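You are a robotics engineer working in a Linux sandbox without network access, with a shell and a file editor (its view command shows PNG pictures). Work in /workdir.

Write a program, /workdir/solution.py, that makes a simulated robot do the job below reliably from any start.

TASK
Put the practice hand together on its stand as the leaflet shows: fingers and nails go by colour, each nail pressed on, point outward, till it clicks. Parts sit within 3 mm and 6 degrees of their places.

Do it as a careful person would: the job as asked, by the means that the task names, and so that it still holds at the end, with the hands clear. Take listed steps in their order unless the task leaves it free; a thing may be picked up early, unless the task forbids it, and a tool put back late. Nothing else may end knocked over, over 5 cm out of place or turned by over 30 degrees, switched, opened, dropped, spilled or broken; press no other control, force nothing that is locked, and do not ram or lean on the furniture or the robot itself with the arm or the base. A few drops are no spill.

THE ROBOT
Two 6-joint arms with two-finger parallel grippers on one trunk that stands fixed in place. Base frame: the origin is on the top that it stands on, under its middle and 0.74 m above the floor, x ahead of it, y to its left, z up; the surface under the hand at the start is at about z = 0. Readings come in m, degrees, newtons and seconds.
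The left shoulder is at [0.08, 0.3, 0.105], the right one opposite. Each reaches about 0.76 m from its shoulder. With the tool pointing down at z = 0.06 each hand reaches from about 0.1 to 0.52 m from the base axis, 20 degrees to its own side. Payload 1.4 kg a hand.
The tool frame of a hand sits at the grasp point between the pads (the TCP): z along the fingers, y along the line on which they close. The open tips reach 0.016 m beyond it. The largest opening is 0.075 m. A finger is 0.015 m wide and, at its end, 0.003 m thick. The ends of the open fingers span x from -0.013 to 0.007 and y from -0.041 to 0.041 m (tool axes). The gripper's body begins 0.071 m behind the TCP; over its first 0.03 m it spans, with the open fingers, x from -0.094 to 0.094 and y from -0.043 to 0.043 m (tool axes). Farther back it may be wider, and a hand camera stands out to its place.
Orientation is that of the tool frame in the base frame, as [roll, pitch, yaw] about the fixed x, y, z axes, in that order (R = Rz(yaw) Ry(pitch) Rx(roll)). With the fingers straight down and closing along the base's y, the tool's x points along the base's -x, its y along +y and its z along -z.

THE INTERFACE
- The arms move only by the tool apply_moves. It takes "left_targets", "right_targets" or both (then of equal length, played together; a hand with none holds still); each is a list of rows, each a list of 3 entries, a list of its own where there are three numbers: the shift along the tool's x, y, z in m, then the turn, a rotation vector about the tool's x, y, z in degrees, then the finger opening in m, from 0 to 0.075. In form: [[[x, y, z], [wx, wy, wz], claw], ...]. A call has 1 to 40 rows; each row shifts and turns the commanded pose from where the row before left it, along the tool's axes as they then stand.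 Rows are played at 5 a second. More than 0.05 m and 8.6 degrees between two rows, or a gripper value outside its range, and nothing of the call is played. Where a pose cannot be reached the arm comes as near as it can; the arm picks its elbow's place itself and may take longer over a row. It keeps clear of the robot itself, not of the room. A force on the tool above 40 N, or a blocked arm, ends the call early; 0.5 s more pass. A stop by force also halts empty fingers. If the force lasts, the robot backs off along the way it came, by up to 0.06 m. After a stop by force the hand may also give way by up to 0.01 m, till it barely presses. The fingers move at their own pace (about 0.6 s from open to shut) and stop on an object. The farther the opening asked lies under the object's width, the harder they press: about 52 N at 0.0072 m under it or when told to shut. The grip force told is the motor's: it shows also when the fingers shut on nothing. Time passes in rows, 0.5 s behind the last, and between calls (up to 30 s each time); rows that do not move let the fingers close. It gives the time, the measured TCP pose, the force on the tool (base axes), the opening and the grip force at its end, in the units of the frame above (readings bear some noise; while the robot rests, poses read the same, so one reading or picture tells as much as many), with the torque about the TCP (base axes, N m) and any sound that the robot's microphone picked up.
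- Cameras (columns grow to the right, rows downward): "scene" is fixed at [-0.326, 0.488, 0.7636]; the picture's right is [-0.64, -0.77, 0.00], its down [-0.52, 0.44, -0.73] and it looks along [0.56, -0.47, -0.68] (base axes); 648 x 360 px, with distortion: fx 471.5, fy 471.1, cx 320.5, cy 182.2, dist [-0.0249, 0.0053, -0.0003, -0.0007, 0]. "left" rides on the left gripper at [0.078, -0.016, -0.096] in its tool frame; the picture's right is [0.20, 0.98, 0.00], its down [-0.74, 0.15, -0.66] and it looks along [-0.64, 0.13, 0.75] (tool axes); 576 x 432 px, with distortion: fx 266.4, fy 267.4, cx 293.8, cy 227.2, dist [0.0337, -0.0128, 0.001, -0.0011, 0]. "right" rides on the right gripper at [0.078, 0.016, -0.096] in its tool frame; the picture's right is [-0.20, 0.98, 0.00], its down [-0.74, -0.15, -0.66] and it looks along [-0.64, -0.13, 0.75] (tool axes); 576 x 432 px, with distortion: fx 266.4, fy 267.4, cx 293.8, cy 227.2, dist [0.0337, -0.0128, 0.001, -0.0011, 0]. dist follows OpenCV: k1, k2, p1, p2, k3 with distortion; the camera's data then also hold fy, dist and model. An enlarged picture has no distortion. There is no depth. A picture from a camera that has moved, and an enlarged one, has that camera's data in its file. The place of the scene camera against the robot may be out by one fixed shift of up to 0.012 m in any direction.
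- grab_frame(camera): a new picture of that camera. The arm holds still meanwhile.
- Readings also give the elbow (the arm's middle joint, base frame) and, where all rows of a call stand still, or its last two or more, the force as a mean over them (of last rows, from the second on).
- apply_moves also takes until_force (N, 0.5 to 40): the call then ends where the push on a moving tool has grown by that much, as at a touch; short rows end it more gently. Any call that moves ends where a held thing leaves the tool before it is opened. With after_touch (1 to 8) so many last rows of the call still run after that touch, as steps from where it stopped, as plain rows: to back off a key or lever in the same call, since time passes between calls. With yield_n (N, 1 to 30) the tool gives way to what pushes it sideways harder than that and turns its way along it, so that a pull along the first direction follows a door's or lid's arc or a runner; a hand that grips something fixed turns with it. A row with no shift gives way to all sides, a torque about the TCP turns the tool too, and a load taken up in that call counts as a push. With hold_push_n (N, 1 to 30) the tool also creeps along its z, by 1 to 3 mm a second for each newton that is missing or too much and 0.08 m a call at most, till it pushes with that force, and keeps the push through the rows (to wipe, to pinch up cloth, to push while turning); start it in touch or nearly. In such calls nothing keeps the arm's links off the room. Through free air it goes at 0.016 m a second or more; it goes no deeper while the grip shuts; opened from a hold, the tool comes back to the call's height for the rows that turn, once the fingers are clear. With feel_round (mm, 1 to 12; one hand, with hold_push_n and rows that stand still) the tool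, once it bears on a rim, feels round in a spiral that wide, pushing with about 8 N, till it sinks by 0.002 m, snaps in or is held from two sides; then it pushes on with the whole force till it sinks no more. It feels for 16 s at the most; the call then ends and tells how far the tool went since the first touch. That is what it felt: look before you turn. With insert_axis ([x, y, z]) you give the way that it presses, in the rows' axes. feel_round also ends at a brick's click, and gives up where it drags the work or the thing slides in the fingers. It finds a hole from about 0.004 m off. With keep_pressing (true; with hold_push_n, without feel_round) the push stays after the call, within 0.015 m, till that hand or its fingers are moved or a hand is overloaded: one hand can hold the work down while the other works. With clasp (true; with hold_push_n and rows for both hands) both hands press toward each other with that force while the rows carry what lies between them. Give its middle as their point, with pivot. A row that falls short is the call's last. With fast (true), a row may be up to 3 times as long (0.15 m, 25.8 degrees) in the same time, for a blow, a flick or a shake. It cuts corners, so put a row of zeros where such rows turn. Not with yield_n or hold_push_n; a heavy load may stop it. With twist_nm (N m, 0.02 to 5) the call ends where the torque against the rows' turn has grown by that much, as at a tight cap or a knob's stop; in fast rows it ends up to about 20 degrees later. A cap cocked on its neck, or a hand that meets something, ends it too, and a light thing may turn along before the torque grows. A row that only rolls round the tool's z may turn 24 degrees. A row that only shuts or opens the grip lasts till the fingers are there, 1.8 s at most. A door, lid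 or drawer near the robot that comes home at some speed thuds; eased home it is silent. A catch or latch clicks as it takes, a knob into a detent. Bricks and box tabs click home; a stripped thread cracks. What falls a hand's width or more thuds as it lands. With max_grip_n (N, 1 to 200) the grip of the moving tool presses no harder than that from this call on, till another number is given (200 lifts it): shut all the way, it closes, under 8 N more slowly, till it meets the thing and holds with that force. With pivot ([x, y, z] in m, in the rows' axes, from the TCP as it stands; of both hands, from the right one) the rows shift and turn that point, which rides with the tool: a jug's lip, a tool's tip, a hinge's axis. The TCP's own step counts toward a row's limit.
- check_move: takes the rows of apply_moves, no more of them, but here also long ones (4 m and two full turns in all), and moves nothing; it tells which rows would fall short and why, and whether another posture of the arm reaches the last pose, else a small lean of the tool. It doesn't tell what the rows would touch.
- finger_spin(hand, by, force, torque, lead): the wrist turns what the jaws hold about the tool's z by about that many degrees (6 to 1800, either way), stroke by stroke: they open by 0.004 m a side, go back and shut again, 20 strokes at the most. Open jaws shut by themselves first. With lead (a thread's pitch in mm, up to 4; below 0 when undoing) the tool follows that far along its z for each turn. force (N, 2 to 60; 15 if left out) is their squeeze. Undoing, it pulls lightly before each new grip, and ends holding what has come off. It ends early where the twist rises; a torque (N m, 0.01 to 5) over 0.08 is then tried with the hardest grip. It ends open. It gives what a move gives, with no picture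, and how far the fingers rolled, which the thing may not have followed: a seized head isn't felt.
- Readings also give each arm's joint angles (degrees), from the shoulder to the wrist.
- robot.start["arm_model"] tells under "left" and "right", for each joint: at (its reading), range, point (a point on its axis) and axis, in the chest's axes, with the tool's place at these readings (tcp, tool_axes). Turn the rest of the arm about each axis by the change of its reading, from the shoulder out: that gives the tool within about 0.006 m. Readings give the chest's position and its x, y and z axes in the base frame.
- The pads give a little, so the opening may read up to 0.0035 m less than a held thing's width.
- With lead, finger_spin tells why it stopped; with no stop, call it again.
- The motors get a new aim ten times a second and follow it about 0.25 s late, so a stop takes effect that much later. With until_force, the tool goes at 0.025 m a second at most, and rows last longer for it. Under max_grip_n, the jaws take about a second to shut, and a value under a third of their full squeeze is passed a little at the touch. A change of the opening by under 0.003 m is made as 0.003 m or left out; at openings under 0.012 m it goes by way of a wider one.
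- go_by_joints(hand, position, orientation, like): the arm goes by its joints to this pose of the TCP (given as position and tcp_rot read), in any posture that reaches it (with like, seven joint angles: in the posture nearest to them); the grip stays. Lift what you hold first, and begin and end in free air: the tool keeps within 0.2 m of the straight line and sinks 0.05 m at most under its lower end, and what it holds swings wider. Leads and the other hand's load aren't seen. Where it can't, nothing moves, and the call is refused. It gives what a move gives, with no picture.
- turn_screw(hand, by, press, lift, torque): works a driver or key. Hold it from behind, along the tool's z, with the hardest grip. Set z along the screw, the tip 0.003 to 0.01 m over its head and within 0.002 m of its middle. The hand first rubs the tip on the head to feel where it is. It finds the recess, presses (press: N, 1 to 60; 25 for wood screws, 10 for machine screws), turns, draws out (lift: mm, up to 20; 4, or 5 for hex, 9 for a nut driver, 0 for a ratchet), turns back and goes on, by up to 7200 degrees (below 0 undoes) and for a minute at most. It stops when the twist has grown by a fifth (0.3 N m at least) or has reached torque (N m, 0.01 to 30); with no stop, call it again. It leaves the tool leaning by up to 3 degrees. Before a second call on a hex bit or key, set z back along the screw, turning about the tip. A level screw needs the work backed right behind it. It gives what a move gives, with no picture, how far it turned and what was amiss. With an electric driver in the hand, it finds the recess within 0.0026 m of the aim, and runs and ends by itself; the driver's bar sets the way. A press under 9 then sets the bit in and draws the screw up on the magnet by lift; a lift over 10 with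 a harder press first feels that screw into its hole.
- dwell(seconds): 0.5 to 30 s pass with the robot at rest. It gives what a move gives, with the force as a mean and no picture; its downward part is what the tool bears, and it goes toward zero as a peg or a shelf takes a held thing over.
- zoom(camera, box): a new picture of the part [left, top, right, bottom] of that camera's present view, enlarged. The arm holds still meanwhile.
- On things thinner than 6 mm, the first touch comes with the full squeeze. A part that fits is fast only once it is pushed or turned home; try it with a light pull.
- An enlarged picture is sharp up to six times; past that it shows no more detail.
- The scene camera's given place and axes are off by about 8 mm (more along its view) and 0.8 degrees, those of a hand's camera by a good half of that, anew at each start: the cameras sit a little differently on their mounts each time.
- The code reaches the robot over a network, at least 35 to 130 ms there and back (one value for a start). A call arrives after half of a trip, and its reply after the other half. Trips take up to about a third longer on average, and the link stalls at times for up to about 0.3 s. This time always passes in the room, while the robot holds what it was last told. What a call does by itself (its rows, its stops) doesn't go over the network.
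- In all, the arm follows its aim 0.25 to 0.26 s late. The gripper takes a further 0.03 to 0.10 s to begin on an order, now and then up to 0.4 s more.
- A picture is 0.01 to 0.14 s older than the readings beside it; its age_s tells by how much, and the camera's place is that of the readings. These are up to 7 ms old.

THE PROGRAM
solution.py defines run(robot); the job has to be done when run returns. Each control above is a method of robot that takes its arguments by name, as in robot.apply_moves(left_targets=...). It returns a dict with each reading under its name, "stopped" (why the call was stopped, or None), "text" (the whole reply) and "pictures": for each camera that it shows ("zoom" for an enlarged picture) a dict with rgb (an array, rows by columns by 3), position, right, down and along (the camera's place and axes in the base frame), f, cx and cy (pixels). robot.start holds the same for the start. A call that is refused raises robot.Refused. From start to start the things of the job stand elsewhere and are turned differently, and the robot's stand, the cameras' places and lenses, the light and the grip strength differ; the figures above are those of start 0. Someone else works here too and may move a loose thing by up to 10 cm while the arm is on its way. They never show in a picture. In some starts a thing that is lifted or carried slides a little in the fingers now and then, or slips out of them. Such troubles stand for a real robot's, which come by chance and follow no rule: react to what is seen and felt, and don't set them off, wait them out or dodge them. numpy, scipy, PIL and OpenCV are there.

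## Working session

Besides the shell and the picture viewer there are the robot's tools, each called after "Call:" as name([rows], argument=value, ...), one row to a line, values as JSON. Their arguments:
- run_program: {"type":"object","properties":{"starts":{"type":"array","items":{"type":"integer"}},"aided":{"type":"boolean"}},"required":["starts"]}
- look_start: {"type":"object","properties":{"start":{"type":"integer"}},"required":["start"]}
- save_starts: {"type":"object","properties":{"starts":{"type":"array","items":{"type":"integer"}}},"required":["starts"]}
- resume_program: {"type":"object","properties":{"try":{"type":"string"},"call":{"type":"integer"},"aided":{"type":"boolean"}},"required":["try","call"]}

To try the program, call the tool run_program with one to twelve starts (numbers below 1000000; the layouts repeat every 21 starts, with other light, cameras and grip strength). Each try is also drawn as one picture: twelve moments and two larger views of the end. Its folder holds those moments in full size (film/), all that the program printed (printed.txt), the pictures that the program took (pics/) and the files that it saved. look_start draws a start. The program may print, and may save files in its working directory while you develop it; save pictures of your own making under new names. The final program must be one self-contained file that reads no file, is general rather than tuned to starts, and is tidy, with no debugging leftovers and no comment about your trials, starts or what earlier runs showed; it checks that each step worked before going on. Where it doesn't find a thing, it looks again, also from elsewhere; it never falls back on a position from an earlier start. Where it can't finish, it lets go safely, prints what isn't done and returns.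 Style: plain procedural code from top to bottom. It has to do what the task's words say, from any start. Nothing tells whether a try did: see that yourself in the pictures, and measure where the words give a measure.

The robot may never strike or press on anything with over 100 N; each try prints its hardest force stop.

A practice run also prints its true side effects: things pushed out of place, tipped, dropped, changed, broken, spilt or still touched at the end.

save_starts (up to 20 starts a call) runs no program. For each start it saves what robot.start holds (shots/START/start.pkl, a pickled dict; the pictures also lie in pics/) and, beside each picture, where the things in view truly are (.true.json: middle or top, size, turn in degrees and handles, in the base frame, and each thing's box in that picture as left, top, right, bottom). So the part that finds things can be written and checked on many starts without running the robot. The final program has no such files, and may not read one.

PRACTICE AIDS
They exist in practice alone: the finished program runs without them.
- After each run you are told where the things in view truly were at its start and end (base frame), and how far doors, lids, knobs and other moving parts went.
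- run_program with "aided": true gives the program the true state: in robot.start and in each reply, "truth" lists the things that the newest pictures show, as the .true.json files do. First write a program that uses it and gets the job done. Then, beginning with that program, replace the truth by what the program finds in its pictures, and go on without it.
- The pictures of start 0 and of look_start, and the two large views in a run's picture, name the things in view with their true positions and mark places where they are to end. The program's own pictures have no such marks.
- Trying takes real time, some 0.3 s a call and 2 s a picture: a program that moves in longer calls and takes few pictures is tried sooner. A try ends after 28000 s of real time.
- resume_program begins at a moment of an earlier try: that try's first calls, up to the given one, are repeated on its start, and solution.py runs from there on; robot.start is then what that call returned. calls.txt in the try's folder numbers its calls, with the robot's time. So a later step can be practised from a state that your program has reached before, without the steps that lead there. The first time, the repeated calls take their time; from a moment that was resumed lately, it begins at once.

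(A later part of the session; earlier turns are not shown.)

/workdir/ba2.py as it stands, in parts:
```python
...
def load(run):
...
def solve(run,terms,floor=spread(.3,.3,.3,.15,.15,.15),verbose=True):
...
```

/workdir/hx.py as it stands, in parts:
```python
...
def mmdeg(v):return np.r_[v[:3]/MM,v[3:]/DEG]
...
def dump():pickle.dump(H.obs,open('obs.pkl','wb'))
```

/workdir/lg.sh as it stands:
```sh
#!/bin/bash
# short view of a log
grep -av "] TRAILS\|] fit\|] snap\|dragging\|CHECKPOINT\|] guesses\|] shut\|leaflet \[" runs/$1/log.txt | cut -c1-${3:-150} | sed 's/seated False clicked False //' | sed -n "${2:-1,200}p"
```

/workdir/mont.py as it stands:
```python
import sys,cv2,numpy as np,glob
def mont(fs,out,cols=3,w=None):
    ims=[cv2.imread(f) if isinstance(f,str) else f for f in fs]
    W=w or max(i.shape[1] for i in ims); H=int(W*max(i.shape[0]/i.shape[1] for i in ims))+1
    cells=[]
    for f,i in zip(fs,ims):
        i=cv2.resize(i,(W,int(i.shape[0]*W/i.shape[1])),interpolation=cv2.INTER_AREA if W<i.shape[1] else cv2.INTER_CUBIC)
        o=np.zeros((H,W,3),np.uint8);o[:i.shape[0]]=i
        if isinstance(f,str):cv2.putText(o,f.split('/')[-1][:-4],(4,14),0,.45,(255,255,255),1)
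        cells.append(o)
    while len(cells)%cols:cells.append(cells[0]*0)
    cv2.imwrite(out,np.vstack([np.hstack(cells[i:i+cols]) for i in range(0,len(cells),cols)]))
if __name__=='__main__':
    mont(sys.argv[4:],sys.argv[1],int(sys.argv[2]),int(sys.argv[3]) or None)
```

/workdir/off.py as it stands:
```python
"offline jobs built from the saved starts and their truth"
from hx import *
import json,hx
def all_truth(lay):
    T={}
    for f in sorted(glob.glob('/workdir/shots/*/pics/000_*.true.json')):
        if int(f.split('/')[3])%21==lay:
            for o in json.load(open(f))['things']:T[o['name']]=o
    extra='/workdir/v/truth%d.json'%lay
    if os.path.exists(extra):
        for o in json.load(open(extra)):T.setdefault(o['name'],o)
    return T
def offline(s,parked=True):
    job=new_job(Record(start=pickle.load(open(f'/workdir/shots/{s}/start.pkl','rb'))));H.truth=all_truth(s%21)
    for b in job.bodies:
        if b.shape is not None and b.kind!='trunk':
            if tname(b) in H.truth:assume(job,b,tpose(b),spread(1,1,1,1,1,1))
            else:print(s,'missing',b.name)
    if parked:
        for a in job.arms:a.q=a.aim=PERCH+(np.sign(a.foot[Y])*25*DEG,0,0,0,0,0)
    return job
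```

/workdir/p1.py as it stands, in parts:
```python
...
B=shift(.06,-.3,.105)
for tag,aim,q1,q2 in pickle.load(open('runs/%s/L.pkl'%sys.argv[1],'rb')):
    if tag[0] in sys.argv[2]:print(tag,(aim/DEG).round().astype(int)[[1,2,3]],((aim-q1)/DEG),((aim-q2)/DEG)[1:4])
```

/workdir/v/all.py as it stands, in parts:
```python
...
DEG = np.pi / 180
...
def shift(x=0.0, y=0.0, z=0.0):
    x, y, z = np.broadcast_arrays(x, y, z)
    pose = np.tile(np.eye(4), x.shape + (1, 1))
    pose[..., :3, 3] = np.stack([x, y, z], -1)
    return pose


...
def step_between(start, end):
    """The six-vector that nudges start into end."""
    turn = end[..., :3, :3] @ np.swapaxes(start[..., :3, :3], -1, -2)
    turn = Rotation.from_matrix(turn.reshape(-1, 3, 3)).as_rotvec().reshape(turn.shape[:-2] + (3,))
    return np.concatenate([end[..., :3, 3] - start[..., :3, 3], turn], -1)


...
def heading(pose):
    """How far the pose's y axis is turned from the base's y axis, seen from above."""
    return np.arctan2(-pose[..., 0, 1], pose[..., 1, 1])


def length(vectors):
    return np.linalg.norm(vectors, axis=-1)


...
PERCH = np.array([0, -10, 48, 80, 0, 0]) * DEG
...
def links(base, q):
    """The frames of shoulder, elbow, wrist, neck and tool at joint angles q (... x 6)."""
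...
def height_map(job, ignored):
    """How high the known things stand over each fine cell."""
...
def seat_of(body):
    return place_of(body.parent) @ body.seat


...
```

```bash
cd /workdir && cat > p3.py <<'EOF'
from hx import *
from scipy.optimize import least_squares
np.set_printoptions(precision=2)
D=[]
for run in ('035_start19','035_start1'):
    L=pickle.load(open('runs/%s/L.pkl'%run,'rb'))
    for side in('left','right'):
        l=[x for x in L if x[0]==side];q=np.array([x[1] for x in l]);w=np.array([x[2] for x in l]);o=np.array([x[3] for x in l])
        c=(q-o.mean(1))/DEG;h=((o[:,0]-o[:,1])*w/2)/DEG
        print(run,side,'centre',c.mean(0),c.std(0),'half',h.mean(0),h.std(0))
        D.append((q,c,h))
q,c,h=[np.vstack(x) for x in zip(*D)]
for lo,hi in((20,45),(45,60),(60,80),(80,100),(100,140)):
    k=(q[:,2]>lo*DEG)&(q[:,2]<hi*DEG);print(lo,hi,k.sum(),c[k].mean(0),c[k].std(0),h[k].mean(0))
def J(q):
    T=links(np.eye(4),q[:,None]+np.vstack([np.zeros(6),1e-6*np.eye(6)]))[-1];return np.swapaxes(step_between(T[:,:1],T[:,1:]),1,2)/1e-6
Jq=J(q)
pickle.dump((q,c,h,Jq),open('v/lag.pkl','wb'))
e=(Jq@(c*DEG)[...,None])[...,0];e=np.array([mmdeg(x) for x in e]);n=0
for d in D:print('cart',e[n:n+len(d[0])].mean(0),e[n:n+len(d[0])].std(0));n+=len(d[0])
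F=np.c_[np.ones(len(q)),q-q.mean(0)]
print(np.linalg.lstsq(F,c,rcond=None)[0]);print((c-F@np.linalg.lstsq(F,c,rcond=None)[0]).std(0))
EOF
python3 p3.py
```

```text
035_start19 left centre [-0.01 -0.15 -0.41  0.26  0.08  0.  ] [0.1  0.16 0.33 0.25 0.12 0.12] half [0.2  0.48 0.33 0.33 0.4  0.25] [0.08 0.18 0.16 0.17 0.1  0.1 ]
035_start19 right centre [ 0.05 -0.03 -0.09 -0.01  0.07  0.13] [0.14 0.18 0.22 0.18 0.12 0.16] half [0.17 0.54 0.29 0.29 0.37 0.27] [0.1  0.2  0.21 0.14 0.11 0.13]
035_start1 left centre [ 0.03 -0.18 -0.28  0.25  0.03  0.05] [0.12 0.17 0.25 0.21 0.11 0.14] half [0.15 0.56 0.35 0.28 0.35 0.34] [0.07 0.19 0.22 0.18 0.1  0.09]
035_start1 right centre [-0.13  0.06 -0.45  0.29 -0.03 -0.09] [0.07 0.18 0.35 0.28 0.11 0.1 ] half [0.26 0.61 0.31 0.32 0.36 0.29] [0.07 0.16 0.24 0.12 0.1  0.11]
20 45 1 [-0.19  0.15 -0.98  0.49 -0.13 -0.17] [0. 0. 0. 0. 0. 0.] [ 0.2   0.6  -0.12  0.36  0.4   0.17]
45 60 11 [-0.08  0.11 -0.54  0.29 -0.02  0.01] [0.12 0.24 0.47 0.33 0.09 0.11] [0.23 0.72 0.09 0.27 0.37 0.29]
60 80 26 [-0.   -0.12 -0.32  0.24  0.04  0.01] [0.11 0.22 0.41 0.33 0.12 0.16] [0.19 0.68 0.23 0.3  0.36 0.34]
80 100 36 [-0.01 -0.12 -0.3   0.2   0.01  0.03] [0.11 0.18 0.31 0.25 0.09 0.11] [0.21 0.62 0.32 0.26 0.35 0.28]
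100 140 70 [-0.01 -0.06 -0.26  0.15  0.06  0.03] [0.15 0.16 0.23 0.22 0.13 0.18] [0.18 0.43 0.39 0.34 0.38 0.27]
cart [ 0.52 -0.55  2.79 -0.23 -0.18 -0.03] [0.63 0.55 1.4  0.15 0.09 0.08]
cart [ 0.23  0.3   0.61  0.   -0.11 -0.09] [0.74 0.69 0.67 0.14 0.13 0.1 ]
cart [ 0.21  0.03  2.34 -0.12 -0.13 -0.03] [0.65 0.66 0.82 0.13 0.13 0.1 ]
cart [ 1.03 -0.01  1.62  0.08 -0.05 -0.04] [0.41 0.34 0.77 0.12 0.11 0.07]
[[-0.02 -0.07 -0.31  0.19  0.04  0.02]
 [-0.05  0.14 -0.01 -0.02 -0.03 -0.02]
 [-0.14 -0.21  0.11  0.3  -0.2  -0.17]
 [-0.04 -0.22  0.34  0.09 -0.13 -0.06]
 [ 0.05 -0.01  0.11 -0.   -0.1   0.07]
 [-0.06  0.09 -0.11  0.02  0.11 -0.09]
 [ 0.01  0.   -0.04  0.03  0.01  0.02]]
[0.12 0.16 0.31 0.25 0.11 0.15]
```

```bash
cd /workdir && grep -a "renewed\|TEXT\|STOP" runs/035_start*/log.txt | cut -c1-200; cat > p4.py <<'EOF'
from hx import *
np.set_printoptions(precision=2)
def J(B,q):
    T=links(B,q[:,None]+np.vstack([np.zeros(6),1e-6*np.eye(6)]))[-1];return np.swapaxes(step_between(T[:,:1],T[:,1:]),1,2)/1e-6,T[:,0]
for run in ('035_start19','035_start1'):
    L=pickle.load(open('runs/%s/L.pkl'%run,'rb'))
    for side,y in(('left',.3),('right',-.3)):
        l=[x for x in L if x[0]==side];q=np.array([x[1] for x in l]);w=np.array([x[2] for x in l]);o=np.array([x[3] for x in l]);B=shift(.06,y,.105)
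        c=(q-o.mean(1));Jq,T=J(B,q);q0=PERCH+(np.sign(y)*25*DEG,0,0,0,0,0);J0,T0=J(B,q0[None])
        A=np.tile(np.eye(6),(len(q),1,1));d=T[:,:3,3]-T0[0,:3,3];A[:,:3,3:]=np.swapaxes(np.cross(np.eye(3)[None],d[:,None]),1,2)
        M=np.linalg.solve(Jq,A@J0);x=np.linalg.lstsq(M.reshape(-1,6),c.ravel(),rcond=None)[0]
        print(run,side,'E as joint offsets at perch',x/DEG,'res',((c-M@x)/DEG).std(0),((c-M@x)/DEG).mean(0))
        h=(o[:,0]-o[:,1])/2;F=np.linalg.lstsq(w,h,rcond=None)[0]/DEG
        if side=='left':print(F)
EOF
python3 p4.py
```

```text
runs/035_start1/log.txt:[12] renewed left [0.15, 0.04, -0.07, 0.03, 0.23, 0.07]
runs/035_start1/log.txt:[352] renewed right [0.29, 0.15, -0.52, 0.07, 0.27, 0.09]
runs/035_start19/log.txt:[12] renewed left [-0.11, 0.05, -0.14, 0.09, -0.18, -0.1]
runs/035_start19/log.txt:[325] renewed right [0.42, 0.07, -0.19, 0.02, 0.43, -0.04]
035_start19 left E as joint offsets at perch [ 0.51  0.4  -0.86  0.41  0.62  0.06] res [0.11 0.15 0.33 0.25 0.13 0.13] [ 0.   -0.03 -0.03 -0.03 -0.01 -0.04]
[[ 0.2  -0.02 -0.   -0.03  0.03 -0.01]
 [ 0.01  0.48  0.    0.01  0.01  0.01]
 [ 0.01  0.06  0.33  0.08  0.01  0.01]
 [ 0.01  0.02 -0.03  0.32  0.02  0.01]
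 [ 0.02 -0.07  0.01 -0.04  0.4   0.02]
 [ 0.01 -0.    0.01 -0.02  0.03  0.25]]
035_start19 right E as joint offsets at perch [ 0.13 -0.11 -0.02  0.05  0.19  0.09] res [0.12 0.16 0.22 0.19 0.12 0.14] [-0.   -0.02 -0.03 -0.03 -0.02  0.02]
035_start1 left E as joint offsets at perch [ 0.46  0.38 -0.86  0.45  0.48  0.09] res [0.13 0.16 0.25 0.22 0.13 0.14] [-0.   -0.04 -0.02 -0.02 -0.02  0.03]
[[ 0.16 -0.05  0.06 -0.08 -0.   -0.03]
 [-0.    0.54 -0.01  0.01  0.01 -0.02]
 [ 0.   -0.01  0.35 -0.01  0.01 -0.01]
 [ 0.   -0.   -0.03  0.28  0.01  0.01]
 [ 0.04  0.05 -0.04  0.03  0.35  0.01]
 [ 0.   -0.06  0.08 -0.05 -0.02  0.34]]
035_start1 right E as joint offsets at perch [-0.2   0.35 -0.66  0.27 -0.2   0.06] res [0.07 0.15 0.27 0.24 0.12 0.1 ] [-0.   -0.02  0.04  0.03 -0.01 -0.02]
```

```bash
cd /workdir && grep -an -B7 -A4 "STOPPED" runs/033_start19/log.txt | cut -c1-170; grep -a "left the tool" -B2 runs/033_start19/calls.txt | cut -c1-300 | head; sed -n 60,66p runs/033_start19/calls.txt | cut -c1-200; for s in 20 1; do echo; ./lg.sh 033_start$s 1,400 150 | grep -av "advance\|peek\|deliver\|] pick\|review" | uniq -f1 | head -42; done
```

```text
28-[78] pick left [ -0.  -44.6  18.9 -90.    0.  171. ] cost 0.2
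29-[82] fit 20 left palm m0.95 n60 s1.8 [-0.4 -1.   2.2  0.1 -0.1 -0.8]
30-[83] fit 21 left palm m0.94 n60 s0.6 [ 0.  -0.1  0.  -0.1  0.2  0.1]
31-[88] shut 43.0 T [299. 393.  11.] yaw 113 tilt 0
32-[89] fit 22 left palm m0.91 n63 s1.8 [ 0.8 -0.9 -0.7  1.5 -0.2 -0.4]
33-[89] deliver [  2.  -44.8  18.5 -89.6  -1.7 172. ] seat 0.1 rest 1.3 [293. 399.]
34-[89] peek palm 0.02 best 68 0.39
35:[92] STOPPED stopped in row 7 (left hand): the held thing left the tool; the commanded pose is now the measured one
36-[92] SETBACK the palm slipped out of the jaws
37-[95] fit 23 left palm m0.55 n62 s2.2 [-2.6  2.9  0.5 -0.6  0.   2.4]
38-[99] fit 24 left palm m0.47 n53 s2.4 [ 2.8  1.1  0.3 -0.1 -0.4  0.3]
39-[99] advance palm [150.    4.9  -6.5   0.1   0.7  14.1] seated False clicked False T [339. 317.  17.] yaw 99 tilt 8
--
55-[123] fit 31 left palm m0.92 n44 s0.7 [-0.1  0.1  0.1 -0.1  0.   0. ]
56-[125] TRAILS left [-0.1  0.   1.  -0.6  0.2 -0.2] at [  8.7  21.4 102.3  48.6   2.1  10.1]
57-[129] shut 42.3 T [345. 348.  11.] yaw 88 tilt 0
58-[130] TRAILS left [-0.  -1.  -1.   1.2 -0.   0.1] at [ 8.9 20.2 99.1 53.3  1.8 10.1]
59-[131] fit 32 left palm m0.96 n54 s1.3 [-0.4 -0.8  0.   0.2  0.3 -0.8]
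60-[131] deliver [  1.7 -55.1  19.7 -89.4  -0.2 170.9] seat 0.1 rest 1.3 [341. 357.]
61-[131] peek palm 0.00 best 71 0.43
62:[134] STOPPED stopped in row 7 (left hand): the held thing left the tool; the commanded pose is now the measured one
63-[134] SETBACK the palm slipped out of the jaws
64-[137] fit 33 left palm m0.95 n106 s0.9 [ 1.2 -0.9 -0.1  0.2  0.1 -1. ]
65-[142] fit 34 left palm m0.91 n102 s2.5 [-2.8  0.6 -0.7  0.1  0.3 -0.2]
66-[142] advance palm [84.7 27.2 -0.1  0.   0.3 -5.1] seated False clicked False T [308. 256.  23.] yaw 83 tilt 0
60 103.7 s apply_moves
61 103.8 s zoom
62 105.4 s apply_moves
63 106.2 s apply_moves
64 108.1 s apply_moves
65 109.5 s apply_moves
66 110.6 s apply_moves

[1] renewed left [0.04, -0.0, 0.0, 0.0, -0.0, 0.04]
[12] renewed right [-0.0, 0.03, -0.06, 0.03, 0.1, -0.0]
[146] set in 0 0 [ 0.5  2.2 16.1 -0.7  0.7 -0.5] TRUE off [ 1.7  1.8 17.  -1. ] tilt 2
[170] set in 0 0 [-0.2 -0.7  0.2 -0.1  0.   0.1] TRUE off [-1.3 -0.2  0.  -1. ] tilt 1
[175] DONE palm TRUE off [-1.3 -0.2  0.  -1. ] tilt 0
[219] set in 0 0 [-0.1  0.8 -1.   1.4  0.3 -0.1] TRUE off [-0.3  1.2 -0.5 -0.2] tilt 0
[222] DONE red finger TRUE off [-0.3  1.2 -0.5 -0.2] tilt 0
[276] set in 0 0 [ 1.3  0.7 16.3 -0.4  1.3  0.2] TRUE off [ 1.   3.5 14.5  0.8] tilt 2
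[300] set in 0 0 [-0.9  0.  16.7 -0.9  0.8 -0. ] TRUE off [-1.2  3.2 14.5  0.8] tilt 2
[324] set in 1.8 0 [ 3.5  0.4 16.4 -0.8 -0.4 -0. ] TRUE off [ 3.2  3.7 14.5  0.8] tilt 1
[348] set in -1.8 0 [-0.3  0.3 16.5 -0.7  0.4 -0.3] TRUE off [-0.5  3.8 14.5 -0.2] tilt 1
[362] set in 0 1.8 [-0.2  1.5 16.  -0.4  0.2 -0.5] TRUE off [-0.2  4.7 14.5 -0.2] tilt 1
[386] set in 0 -1.8 [ 0.8 -1.7 15.  -1.   0.4 -0.3] TRUE off [-0.3  1.6 12.5 -0.2] tilt 2
[388] SETBACK the yellow finger did not go in
[441] set in 0 0 [ 0.2 -1.5 14.6  0.5  0.5 -0.5] TRUE off [ 0.6  1.2 13.5 -0.2] tilt 1
[455] set in 0 0 [ 0.4 -0.1  1.3  0.7 -0.1 -0.7] TRUE off [ 0.6  1.2  0.5 -0.2] tilt 0
[459] DONE yellow finger TRUE off [ 0.6  1.2 -0.5 -0.2] tilt 0
[501] set in 0 0 [-0.5  0.8 -1.6  1.8 -0.5 -0.4] TRUE off [-1.1  1.  -0.5 -0.5] tilt 0
[504] DONE green finger TRUE off [-1.1  1.  -0.5 -0.5] tilt 0
[542] set in 0 0 [ 0.4  0.4 -1.2  1.2 -0.7 -0.1] TRUE off [-1.2  0.5 -0.5 -0.2] tilt 1
[545] DONE blue finger TRUE off [-1.2  0.5 -0.5 -0.2] tilt 0
[575] set in 0 0 [-0.4  0.5 -1.5  2.2 -0.3 -0.3] TRUE off [-1.6  1.   0.5  0. ] tilt 1
[579] DONE purple finger TRUE off [-1.2  1.  -0.5  1. ] tilt 0
[610] SETBACK the jaws missed the red nail
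[635] identified red nail [ 284.5 -183.4    2.2  106.    -0.7  -47.4] T [ 286. -185.    5.] yaw 105 tilt 42
[707] pressed 0 0 False settled 0.2 depth 1.8 [-0.6 -1.2  5.4  0.3  0.1  0.1] TRUE off [-1.  -0.8  7.  -1. ] tilt 5
[726] TEXT heard: snap
[728] pressed 0 0 True settled 0.4 depth 7.3 [-0.5 -1.  -0.1  0.3  0.2  0. ] TRUE off [-0.2  0.6 -0.  -2. ] tilt 4
[733] DONE red nail TRUE off [ 0.3 -0.3  1.  -2. ] tilt 2
[767] TEXT heard: snap
[769] pressed 0 0 True settled 0.4 depth 7.5 [ 0.4 -1.5  0.5  0.3  0.6 -0.2] TRUE off [-0.3  0.3  2.   1. ] tilt 5
[772] DONE yellow nail TRUE off [-0.1 -0.7  1.  -1. ] tilt 10
[784] identified green nail [ 349.2 -142.9    4.7  150.5    0.   169.5] T [ 348. -144.    6.] yaw -30 tilt 170
[897] pressed 0 0 False settled 0.4 depth 11.4 [-15.   -3.2  -2.   -0.1   2.3  -0.3] TRUE off [-15.1  -3.    2.    0. ] tilt 15
[900] SETBACK neither arm can reach
[903] FAILED green nail TRUE off [-16.   -0.9  -4.    1. ] tilt 42

[1] renewed left [0.03, -0.0, 0.0, 0.0, -0.0, 0.03]
[11] renewed right [0.02, 0.09, -0.11, 0.12, -0.02, 0.02]
[83] drag left [-45.2   5.   15.8] 9 [667.7  92.8  30.3 -63.6  25.  145. ] [-19.5  61.   43.   34.7   8.7  48.8] [-120.   80.    0.]
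[89] SETBACK the left arm cannot reach
[91] drag left [-45.2   5.   15.8] 9 [667.5  95.9  29.8 -78.5  30.  145. ] [-17.4  56.8  52.6  28.7  17.7  63.9] [-120.   80.    0.]
[105] touch [-2.4  1.5 -5.6  1.3  0.2  0.8] T [712.  81.  11.] yaw -6 tilt 0
[128] DESYNC left [ 0.   1.1 -3.8  2.3  0.2  0.7] at [-6.8 57.8 28.8 59.8 29.5 92. ]
[129] renewed left [0.0, 0.04, 0.11, -0.19, 0.12, 0.12]
[129] SETBACK the left arm was held up
[140] drag left [-45.2   5.   15.8] 9 [661.9 101.2  30.  -78.2  25.  145. ] [-16.5  59.6  45.   37.6  20.   62.9] [-120.   80.    0.]
[147] SETBACK the palm is not where it was
[164] drag left [-45.2   5.   15.8] 9 [658.7  22.2  28.6 -84.7  35.  145. ] [-24.4  59.   51.2  23.9  15.4  65.1] [-10.  80.   0.]
[184] touch [-3.   4.2 -6.5  1.3  1.2  0.5] T [703.   1.  11.] yaw -15 tilt 0
[197] drag left [-45.2   5.   15.8] 9 [654.9  31.4  29.3 -84.2  30.  145. ] [-23.2  61.4  44.   32.7  17.7  63.9] [ 0. 80.  0.]
[210] touch [-2.3  0.7 -7.5  1.   0.6  0.3] T [696.   8.  11.] yaw -19 tilt 0
[230] drag left [-31.8  55.5  15.8] 9 [683.3  73.1  28.5 -79.9  35.  145. ] [-19.5  60.3  48.9  25.   15.4  65.1] [ 0. 80.  0.]
[252] touch [-2.7  1.  -3.2 -0.1  0.6  0. ] T [696.   8.  10.] yaw -19 tilt 0
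[273] drag left [-45.2   5.   15.8] 9 [655.   31.3  29.2 -84.2  30.  145. ] [-23.2  61.4  44.   32.7  17.7  63.9] [ 0. 80.  0.]
[289] touch [-1.9  1.2 -5.9  0.4  1.   0.3] T [696.   8.  11.] yaw -19 tilt 0
[310] drag left [-31.8  55.5  15.8] 9 [683.2  73.8  28.5 -79.8  35.  145. ] [-19.4  60.1  49.1  24.9  15.4  65.1] [ 0. 80.  0.]
[314] SETBACK the palm is not where it was
[328] drag left [-31.8  55.5  15.8] 9 [683.7  74.1  28.6 -79.8  35.  145. ] [-19.4  60.3  48.9  25.   15.4  65.1] [ 0. 80.  0.]
[336] SETBACK the palm is not where it was
[350] drag left [-45.2   5.   15.8] 9 [652.2  29.5  29.3 -84.5  30.  145. ] [-23.4  60.6  45.4  32.   17.7  63.9] [ 0. 80.  0.]
[364] touch [-2.3  4.8 -7.4  1.   1.2  0.6] T [696.   8.  11.] yaw -20 tilt 0
[380] drag left [-31.8  55.5  15.8] 9 [683.2  72.7  28.6 -79.9  35.  145. ] [-19.5  60.3  48.9  25.   15.4  65.1] [ 0. 80.  0.]
[401] touch [-2.2  2.3 -5.8 -0.1  0.5 -0.1] T [696.   8.  11.] yaw -20 tilt 0
[420] drag left [-45.2   5.   15.8] 9 [653.3  36.   29.2 -83.9  30.  145. ] [-22.9  60.   46.7  31.4  17.7  63.9] [ 0. 80.  0.]
[437] touch [-3.7  3.9 -6.9  1.4  1.7  0.5] T [695.  14.  11.] yaw -19 tilt 0
[457] drag left [-45.2   5.   15.8] 9 [653.6  36.5  29.3 -83.8  30.  145. ] [-22.8  60.   46.7  31.4  17.7  63.9] [ 0. 80.  0.]
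[470] touch [-2.7  3.7 -7.7  0.8  1.7  0.3] T [695.  14.  11.] yaw -19 tilt 0
[474] FAILED palm TRUE off [196.4  88.9 -12.  -28. ] tilt 0
```

```bash
cd /workdir && awk -F'[][]' '$2>=222 && $2<=301' runs/033_start20/log.txt | grep -av TRAILS | cut -c1-140
```

```text
[222] fit 39 right red finger m0.97 n69 s1.2 [-0.5 -1.2  0.8 -0.3  1.8 -0.1]
[222] review red finger [-0.2  1.4 -0.4  2.5 -1.2 -0.1] TRUE off [-0.3  1.2 -0.5 -0.2] tilt 0
[222] advance red finger [-0.2  0.3  0.   0.3  0.   0.1] seated True clicked False T [345. -68.  20.] yaw 151 tilt 0
[222] DONE red finger TRUE off [-0.3  1.2 -0.5 -0.2] tilt 0
[222] CHECKPOINT 163
[222] advance yellow finger [-29.8 188.5 -13.2   0.5   0.5  54.1] seated False clicked False T [ 132. -167.    8.] yaw 166 tilt 0
[222] pick left [ -0.   35.7  19.5  90.   -0.  153. ] cost 1.3
[238] fit 40 left yellow finger m0.99 n87 s2.0 [-1.6  1.1  0.   0.1  0.2  0.1]
[240] fit 41 left yellow finger m0.93 n76 s1.0 [ 0.1 -0.1  0.2 -0.   0.   0.1]
[251] shut 15.0 T [ 129. -166.    8.] yaw 166 tilt 0
[253] fit 42 left yellow finger m0.84 n38 s0.4 [ 0.   0.4  0.7  0.3 -0.5 -0.2]
[253] deliver [ -0.4  36.   20.3  89.9  -0.9 152.8] seat 1.1 rest 1.6 [ 141. -153.]
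[253] peek yellow finger 0.10 best 35 0.55
[257] fit 43 left palm m0.88 n37 s1.9 [ 1.1  2.2 -0.   0.1 -0.  -0.1]
[259] fit 44 left yellow finger m0.89 n40 s0.3 [0.1 0.1 0.  0.2 0.3 0. ]
[259] fit 45 left palm m0.89 n34 s0.5 [ 0.1 -0.3  0.1 -0.  -0.   0. ]
[261] fit 46 left palm m0.93 n37 s2.6 [ 0.4  0.1 -0.7 -0.   0.   0. ]
[276] fit 47 left yellow finger m0.96 n43 s0.6 [ 0.  -0.2  0.3 -0.2 -0.3 -0. ]
[276] set in 0 0 [ 1.3  0.7 16.3 -0.4  1.3  0.2] TRUE off [ 1.   3.5 14.5  0.8] tilt 2
[278] fit 48 left yellow finger m0.91 n42 s0.5 [ 0.2  0.2  0.1  0.  -0.   0.2]
[278] fit 49 left palm m0.92 n34 s0.4 [ 0.2  0.3 -0.   0.  -0.   0.1]
[286] fit 50 left palm m0.88 n35 s2.1 [-0.2 -0.8  0.2 -0.1 -0.  -0. ]
[300] fit 51 left yellow finger m0.89 n40 s0.3 [ 0.2  0.   0.5  0.4 -0.5 -0.1]
[300] set in 0 0 [-0.9  0.  16.7 -0.9  0.8 -0. ] TRUE off [-1.2  3.2 14.5  0.8] tilt 2
```

```bash
cd /workdir && python3 mont.py v/a.png 2 576 runs/033_start20/f0{42,43,46,47}.jpg
```

```text
(no output)
```

View /workdir/v/a.png

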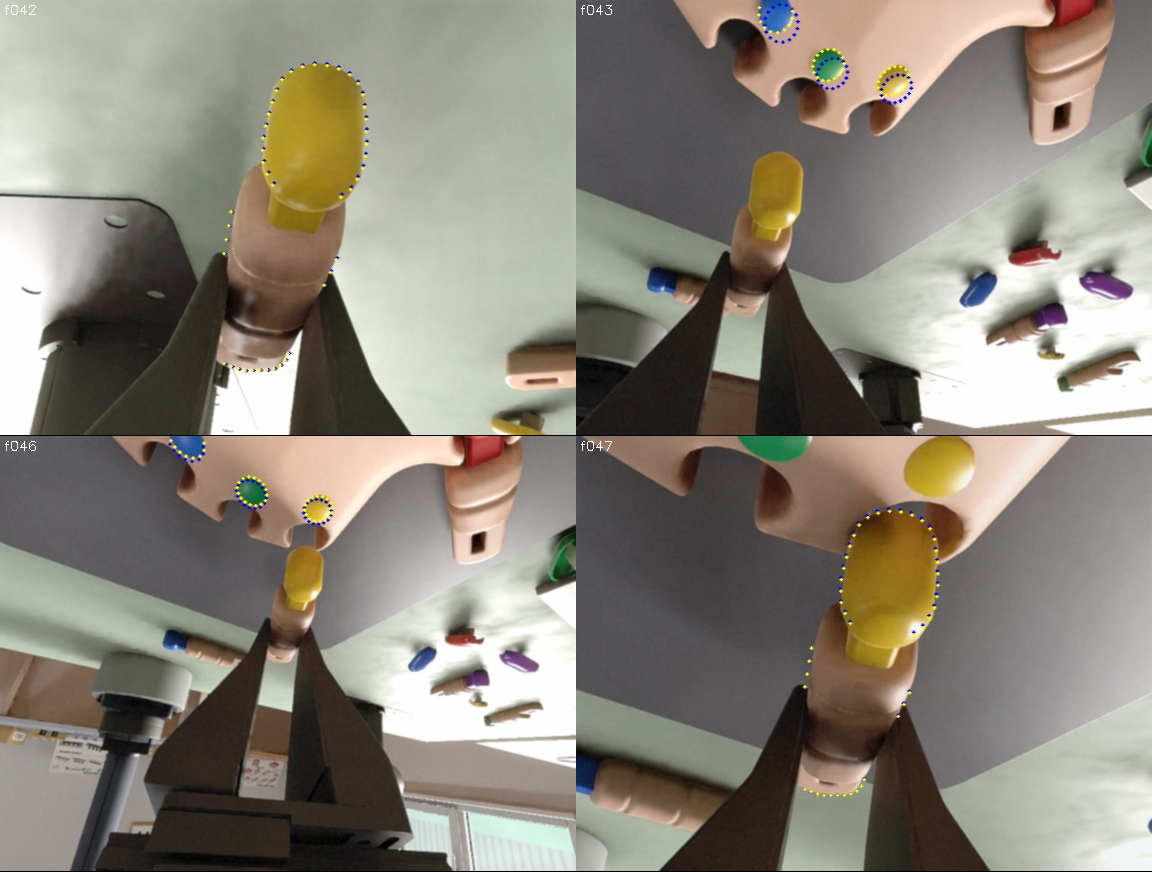

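```bash
cd /workdir && awk -F'[][]' '$2>=784 && $2<=901' runs/033_start20/log.txt | grep -av "guesses" | cut -c1-150 | head -42;  awk -F'[][]' '$2>=579 && $2<=612' runs/033_start20/log.txt | grep -av "guesses" | cut -c1-150; echo; awk -F'[][]' '$2>=91 && $2<=215' runs/033_start1/log.txt | grep -a "dragging\|touch" | cut -c1-150
```

```text
[784] fit 139 right green nail m0.84 n54 s0.2 [-0.1  0.3  0.2  0.2 -0.2  0.4]
[784] identified green nail [ 349.2 -142.9    4.7  150.5    0.   169.5] T [ 348. -144.    6.] yaw -30 tilt 170
[784] advance green nail [-135.1 -116.8   -2.8  -81.9  149.8    6.9] seated False clicked False T [ 348. -144.    6.] yaw -30 tilt 170
[792] fit 140 right green nail m0.92 n66 s1.9 [ 0.4 -1.9 -0.8 -0.7 -0.1 -0.2]
[793] TRAILS right [-0.3  1.  -0.3  0.3  0.5 -0.4] at [ 27.5  30.5  84.3  73.3  -9.4 -38.1]
[794] fit 141 right green nail m0.93 n62 s1.1 [-0.2 -0.4 -0.1 -0.2 -0.  -0.1]
[802] shut 2.4 T [ 349. -142.    6.] yaw -29 tilt 169
[804] fit 142 right green nail m0.98 n50 s1.4 [0.8 1.1 0.9 0.8 3.1 0.3]
[809] fit 143 right green nail m0.94 n48 s1.0 [-0.1 -0.2 -0.1 -2.2  0.5  2. ]
[815] fit 144 left green nail m0.72 n52 s3.3 [-4.2 -0.4 -1.2  1.4 -0.1 -0.6]
[817] fit 145 left green nail m0.71 n51 s0.8 [-0.2  0.5  0.1  0.2  0.1  0.4]
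[819] TRAILS left [-0.1 -0.6  0.5 -0.9 -0.5 -0.9] at [-10.6  19.6 100.6  32.   66.7  49.9]
[820] fit 146 left green nail m0.53 n38 s1.0 [-0.2  0.1 -0.4  0.2 -0.   0.2]
[824] shut 14.4 T [430.  73. 113.] yaw 2 tilt 111
[828] fit 147 left green nail m0.67 n26 s1.2 [ 0.3 -1.1 -0.  -2.9  0.5  0.7]
[828] deliver [   0.   -11.4   13.3  -90.1   -1.1 -132.5] seat inf rest 1.6 [421. 195.]
[839] fit 148 left green nail m1.00 n37 s1.0 [ 0.1 -0.   0.7  1.9  0.2  0.4]
[845] fit 149 left green nail m0.97 n70 s1.2 [-0.6  0.8 -1.4  1.9 -1.3 -1.1]
[845] review green nail [ 190.3 -205.6  -17.7  -14.8   21.9 -114.8] TRUE off [ 200.4 -207.5  -15.  -114. ] tilt 24
[845] advance green nail [ 190.5 -205.8  -15.5  -15.8   24.6 -114.7] seated False clicked False T [419. 198.   6.] yaw -23 tilt 24
[845] pick left [   0.     0.1   15.1   90.     0.  -171. ] cost 0.2
[855] fit 150 left green nail m0.94 n68 s2.1 [-1.5 -0.3 -0.5  2.1  0.2 -0.3]
[856] fit 151 left green nail m0.94 n68 s0.9 [ 0.2 -0.3  0.   0.2 -0.1 -0.1]
[862] shut 14.4 T [419. 198.   7.] yaw -23 tilt 24
[863] TRAILS left [ 0.  -1.1  0.3 -0.4  0.  -0.2] at [  2.3  41.2  78.3  76.9  27.8 -60.2]
[864] fit 152 left green nail m0.38 n17 s1.0 [ 0.2 -0.1 -0.4  1.9  2.8 -3.8]
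[864] fit 153 left green nail m0.60 n26 s1.7 [ -0.8  -1.5  -0.5 -13.8  11.8  -3.8]
[864] deliver [ -1.8  -4.1  16.3  91.2  -6.9 172.1] seat 0.5 rest 1.3 [395. 249.]
[864] peek green nail 0.66 best 4 0.66
[875] fit 154 left green finger m0.84 n67 s2.0 [ 2.5 -0.   0.3 -0.  -0.1 -0.1]
[878] fit 155 left green nail m0.45 n21 s1.0 [ 0.7  0.   0.5  0.1  0.5 -0.7]
[878] fit 156 left green nail m0.50 n22 s0.9 [ 0.9 -0.   0.4  1.8  0.4 -0.2]
[878] fit 157 left green finger m0.91 n67 s2.3 [ 1.2 -0.9  0.3 -0.1 -0.1 -0. ]
[881] fit 158 left green finger m0.85 n35 s1.6 [ 0.4 -0.9  0.4 -0.1 -0.  -0.1]
[897] pressed 0 0 False settled 0.4 depth 11.4 [-15.   -3.2  -2.   -0.1   2.3  -0.3] TRUE off [-15.1  -3.    2.    0. ] tilt 15
[900] fit 159 left green nail m0.69 n38 s1.0 [-0.4 -0.  -2.8 -3.1  3.9  0.2]
[900] review green nail [-16.   -2.6  -4.5   3.9   5.4  -0.1] TRUE off [-16.   -0.9  -4.    1. ] tilt 42
[900] advance green nail [-15.7  -2.9  -4.2   3.2   3.5  -0.1] seated False clicked False T [225. -29.  17.] yaw 94 tilt 42
[900] SETBACK neither arm can reach
[579] fit 109 right purple finger m0.96 n74 s1.4 [-0.4  1.2  2.2  1.3 -1.7  0.2]
[579] review purple finger [ 0.1  1.3  0.8  1.4 -2.3 -0. ] TRUE off [-1.2  1.  -0.5  1. ] tilt 0
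[579] advance purple finger [-0.2  0.3  0.   0.2 -0.3 -0.1] seated True clicked False T [291.  49.  20.] yaw 58 tilt 0
[579] DONE purple finger TRUE off [-1.2  1.  -0.5  1. ] tilt 0
[579] CHECKPOINT 502
[579] advance red nail [  1.4 104.2 -13.3 -23.2   9.2 -41.2] seated False clicked False T [ 281. -179.    6.] yaw 110 tilt 24
[579] pick left [  2.3  -2.9  16.1  90.    8.  171. ] cost 0.5
[586] TRAILS right [-1.1 -0.4  0.2 -0.2 -1.2 -0.7] at [-24.1 -10.4  47.5  80.2   1.4   0.4]
[596] TRAILS left [-0.1  1.3 -1.9  0.8 -0.3  0.1] at [-74.6  57.   35.1  80.7 -14.3  90. ]
[597] fit 110 left red nail m0.94 n68 s0.8 [ 1.7  1.4 -0.2  0.8 -0.   0.8]
[598] TRAILS left [-0.   1.3 -1.9  1.  -0.4 -0.4] at [-74.8  57.2  41.7  75.2 -14.6  89.3]
[599] fit 111 left red nail m0.90 n65 s0.9 [ 0.1 -0.5  0.3  0.4  0.3  0.4]
[601] TRAILS left [ 0.1  1.5 -1.6  0.9 -0.4 -0.2] at [-74.8  58.   44.8  71.7 -14.5  88.7]
[610] shut 0.0 T [ 286. -185.    5.] yaw 105 tilt 42
[610] SETBACK the jaws missed the red nail

[105] touch [-2.4  1.5 -5.6  1.3  0.2  0.8] T [712.  81.  11.] yaw -6 tilt 0
[106] dragging [ 3.  -2.5 -8.2  0.5 -0.7  0.4] [667.8 103.    8.3] T [711.  82.  11.] yaw -7 tilt 0
[108] dragging [ -3.9   1.5 -17.5   0.7   2.1   0.2] [650.2 127.   -1.3] T [705.  85.  11.] yaw -10 tilt 0
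[184] touch [-3.   4.2 -6.5  1.3  1.2  0.5] T [703.   1.  11.] yaw -15 tilt 0
[185] dragging [ 4.4 -1.9 -7.9  0.4 -0.7  0.4] [662.1  27.8   8.3] T [702.   1.  11.] yaw -15 tilt 0
[186] dragging [ 3.3 -6.1 -7.4  0.  -0.8 -0.3] [661.   33.5   8.7] T [699.   4.  11.] yaw -17 tilt 0
[187] dragging [ 2.6 -6.6 -7.4 -0.5 -0.4 -0.6] [660.2  42.8   8.7] T [697.   7.  11.] yaw -19 tilt 0
[188] dragging [ -5.   -0.6 -16.9   0.6   2.1  -0.3] [652.1  59.1  -1.2] T [696.   8.  11.] yaw -19 tilt 0
[210] touch [-2.3  0.7 -7.5  1.   0.6  0.3] T [696.   8.  11.] yaw -19 tilt 0
[211] dragging [ 1.  -0.2 -7.5  0.6  0.   0.3] [664.   39.1   8.4] T [696.   8.  11.] yaw -19 tilt 0
[212] dragging [ 0.3 -8.6 -8.8 -0.2 -0.  -0.9] [663.3  40.3   7.2] T [696.   8.  11.] yaw -19 tilt 0
```

```bash
cd /workdir && cat > p5.py <<'EOF'
from off import *
ims=[]
for l in (1,2,4,6,7,14,15,16):
    job=offline(l);P=job.palm.pose;o=[]
    for a in job.arms:
        d=P[:3,3]-a.foot;o.append('%s r %.3f relyaw %4d'%(a.side,length(d[:2]),((heading(P)+np.pi/2-np.arctan2(d[1],d[0])+np.pi)%(2*np.pi)-np.pi)/DEG))
    print(l,P[:2,3].round(3).tolist(),*o,'stand r',[round(length((seat_of(job.palm)[:3,3]-a.foot)[:2]),3) for a in job.arms])
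    h=height_map(job,[]);im=cv2.applyColorMap(np.clip(np.sqrt(h/.05)*255,0,255).astype(np.uint8),cv2.COLORMAP_VIRIDIS)
    S=shift(0,0,0)
    ims.append(np.ascontiguousarray(im[100:600,130:770][::-1,::-1]))
from mont import mont
mont(ims,'v/a.png',4,420)
EOF
python3 p5.py
```

```text
1 [0.719, 0.083] left r 0.694 relyaw  102 right r 0.763 relyaw   53 stand r [np.float64(0.614), np.float64(0.502)]
2 [0.747, -0.126] left r 0.808 relyaw  170 right r 0.708 relyaw  124 stand r [np.float64(0.57), np.float64(0.501)]
4 [0.75, 0.095] left r 0.720 relyaw  -21 right r 0.795 relyaw  -67 stand r [np.float64(0.565), np.float64(0.538)]
6 [0.739, 0.005] left r 0.740 relyaw  159 right r 0.744 relyaw  111 stand r [np.float64(0.601), np.float64(0.49)]
7 [0.714, -0.035] left r 0.735 relyaw  -44 right r 0.706 relyaw  -94 stand r [np.float64(0.582), np.float64(0.475)]
14 [0.747, 0.082] left r 0.721 relyaw  -17 right r 0.786 relyaw  -64 stand r [np.float64(0.572), np.float64(0.501)]
15 [0.747, 0.047] left r 0.732 relyaw -134 right r 0.770 relyaw  178 stand r [np.float64(0.579), np.float64(0.494)]
16 [0.755, -0.079] left r 0.791 relyaw   53 right r 0.729 relyaw    7 stand r [np.float64(0.571), np.float64(0.501)]
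```

View /workdir/v/a.png

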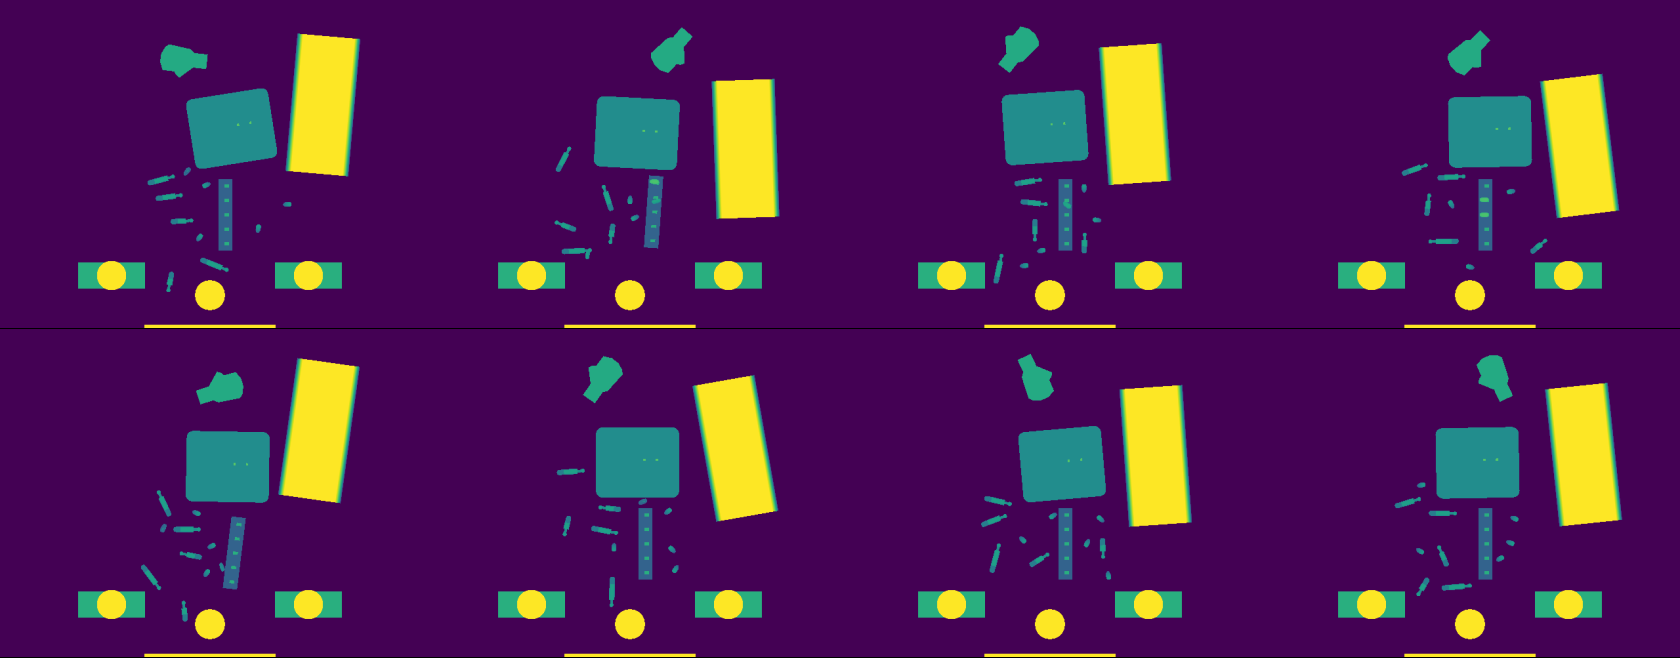

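```bash
cd /workdir && grep -a "] drag\|] touch\|SETBACK\|] pick" runs/030_start1/log.txt | cut -c1-140 | head -48
```

```text
[82] drag left [-45.2   5.   15.8] 9 [668.   94.7  30.3 -78.6  25.  145. ] [-16.9  63.3  37.9  41.   20.   62.8] [-120.   80.    0.]
[88] SETBACK the left arm cannot reach
[91] drag left [-45.2   5.   15.8] 9 [672.   89.8  30.4 -63.7  25.  145. ] [-19.6  63.4  38.4  37.    8.7  48.8] [-120.   90.    0.]
[101] touch [-3.5  0.4 -3.7  0.7  0.9  0.3] T [712.  81.  10.] yaw -6 tilt 0
[102] dragging [ 4.5 -6.  -4.8 -0.1 -0.9 -0.4] [671.8  89.5  12.5] T [712.  81.  10.] yaw -6 tilt 0
[103] dragging [ -5.6  -3.3 -17.8   0.6   2.1  -0.6] [651.  102.5  -0.9] T [711.  82.  10.] yaw -7 tilt 0
[105] dragging [ -4.1  -6.6 -17.   -0.2   1.6  -1. ] [642.7 118.9   0. ] T [711.  82.  11.] yaw -7 tilt 0
[106] dragging [ -4.4  -8.3 -16.9  -0.4   1.5  -1.2] [632.5 127.2   0. ] T [711.  82.  11.] yaw -7 tilt 0
[107] dragging [ -5.2  -9.2 -16.5  -0.3   1.8  -1.4] [611.7 136.4   0.4] T [711.  82.  11.] yaw -7 tilt 0
[108] dragging [ -4.5  -7.3 -15.8  -0.2   2.1  -1. ] [592.4 148.4   1.1] T [711.  82.  11.] yaw -7 tilt 0
[110] dragging [ -5.3  -5.8 -15.4  -0.4   1.9  -0.9] [571.6 160.    1.5] T [711.  82.  11.] yaw -7 tilt 0
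[111] dragging [ -5.1  -5.2 -15.1  -0.1   2.1  -0.6] [551.8 170.9   1.8] T [711.  82.  11.] yaw -7 tilt 0
[126] drag left [-45.2   5.   15.8] 9 [670.7  91.1  30.2 -63.7  25.  145. ] [-19.6  62.5  40.   36.1   8.7  48.8] [-100.   80.    0.]
[138] touch [-4.2  5.1 -8.7  0.9  1.6  0.4] T [711.  82.  11.] yaw -7 tilt 0
[139] dragging [ 3.3 -0.  -9.3  0.1 -0.4  0.3] [671.5 101.2   7. ] T [709.  82.  11.] yaw -8 tilt 0
[140] dragging [ 3.9 -3.8 -9.5 -0.3 -0.4 -0.2] [662.  107.3   6.8] T [701.  86.  11.] yaw -8 tilt 0
[141] dragging [ 3.4 -6.2 -9.1 -0.6 -0.2 -0.3] [661.5 114.7   7.3] T [698.  89.  11.] yaw -10 tilt 0
[142] dragging [  1.4 -11.   -9.4  -1.1  -0.2  -1.1] [649.5 119.7   7. ] T [688.  96.  11.] yaw -11 tilt 0
[144] dragging [ 1.5 -8.7 -8.9 -1.5  0.1 -1. ] [639.6 132.    7.4] T [677. 104.  11.] yaw -12 tilt 0
[145] dragging [  1.9 -10.5  -8.6  -1.1   0.2  -1.5] [620.  140.2   7.8] T [660. 114.  11.] yaw -13 tilt 0
[146] dragging [ -2.5  -2.4 -15.   -0.4   1.6  -0.3] [595.2 158.6   1.3] T [647. 119.  11.] yaw -14 tilt 0
[148] dragging [ -3.1  -3.4 -14.9  -0.1   1.5  -0.5] [574.7 167.7   1.4] T [647. 119.  11.] yaw -14 tilt 0
[160] drag left [ 0.  19.1 18.8] 9 [658.3 134.5  34.3 -45.3  15.  145. ] [-16.2  61.5  38.1  43.    5.4  32.1] [-90.  50.   0.]
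[177] touch [-1.7  0.6 -3.6  0.4  1.8 -0.1] T [647. 119.  10.] yaw -14 tilt 0
[178] dragging [ 1.5 -3.5 -5.2  0.1 -0.1 -0.4] [664.1 139.8  14.3] T [647. 119.  11.] yaw -14 tilt 0
[179] dragging [ 1.9 -9.8 -5.4 -0.6 -0.6 -1. ] [664.7 143.2  14.1] T [647. 119.  11.] yaw -14 tilt 0
[180] dragging [  4.8 -13.1  -5.4  -1.4  -0.9  -1.4] [657.7 149.7  14.1] T [642. 124.  11.] yaw -13 tilt 0
[181] dragging [  7.2 -13.9  -3.   -1.4  -1.7  -1.4] [640.4 159.   16.6] T [630. 132.  11.] yaw -9 tilt 0
[183] dragging [  8.  -13.2  -0.8  -1.3  -1.9  -1.4] [621.2 169.8  18.9] T [623. 137.  10.] yaw -7 tilt 0
[184] dragging [  7.6 -10.7  -0.6  -1.3  -1.4  -1.1] [610.7 172.4  19.1] T [622. 137.  10.] yaw -7 tilt 0
[185] dragging [ 4.7 -7.3 -5.2 -0.9 -0.2 -0.9] [597.5 175.9  14.5] T [622. 137.  10.] yaw -6 tilt 0
[186] dragging [ -5.   -0.2 -18.6  -0.2   2.9  -0.2] [567.  183.3   0.9] T [621. 137.  11.] yaw -6 tilt 0
[197] drag left [ 0.  19.1 18.8] 9 [632.3 157.8  34.7 -29.    0.  145. ] [-12.3  56.1  46.4  43.7   9.5  13.8] [-100.   40.    0.]
[213] touch [-0.9  1.  -4.9  1.   0.5  0.3] T [621. 137.  11.] yaw -6 tilt 0
[214] dragging [-0.  -4.4 -5.6  0.4  0.2 -0.4] [633.4 160.4  14.1] T [621. 137.  11.] yaw -6 tilt 0
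[215] dragging [ 5.3 -8.7 -5.8 -0.8 -0.9 -1.1] [629.  165.8  14. ] T [618. 140.  11.] yaw -5 tilt 0
[216] dragging [  7.8 -11.2  -3.8  -0.9  -1.9  -1.2] [611.7 173.2  16. ] T [606. 148.  11.] yaw -2 tilt 0
[217] dragging [ 9.  -8.9 -2.3 -1.  -2.  -0.9] [603.  175.6  17.5] T [600. 150.  11.] yaw 1 tilt 0
[218] dragging [10.9 -6.7 -1.9 -0.9 -2.3 -0.5] [595.  177.8  18. ] T [593. 152.  11.] yaw 3 tilt 0
[220] dragging [14.2 -3.8 -1.9 -0.7 -2.4 -0.2] [578.3 180.8  18. ] T [578. 156.  11.] yaw 7 tilt 0
[221] dragging [10.2 -4.7 -0.3 -0.3 -2.  -0.4] [554.2 190.   19.5] T [568. 159.  10.] yaw 9 tilt 0
[222] dragging [ 9.1 -3.3 -0.3 -0.3 -1.6 -0.2] [543.  191.4  19.6] T [567. 160.  10.] yaw 9 tilt 0
[238] drag left [ 0.  19.1 18.8] 7 [573.  181.1  35.  -58.1   0.  155. ] [-10.6  53.2  47.9  61.4  18.1  44.7] [-70.  10.   0.]
[254] touch [-2.3  1.1 -2.4  0.7  0.1 -0.1] T [567. 160.  11.] yaw 9 tilt 0
[255] dragging [ 3.5  1.4 -3.   0.5 -0.7  0.1] [568.7 181.6  16.7] T [567. 160.  11.] yaw 9 tilt 0
[256] dragging [15.3 -2.9 -3.   0.4 -3.3 -0.6] [561.2 187.4  16.7] T [561. 161.  11.] yaw 11 tilt 0
[257] dragging [15.6 -3.  -2.9 -0.1 -3.3 -0.4] [551.5 187.2  16.8] T [553. 163.  11.] yaw 13 tilt 0
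[258] dragging [16.1 -1.9 -2.5 -0.1 -3.3 -0.4] [542.  188.2  17.2] T [545. 164.  11.] yaw 16 tilt 0
```

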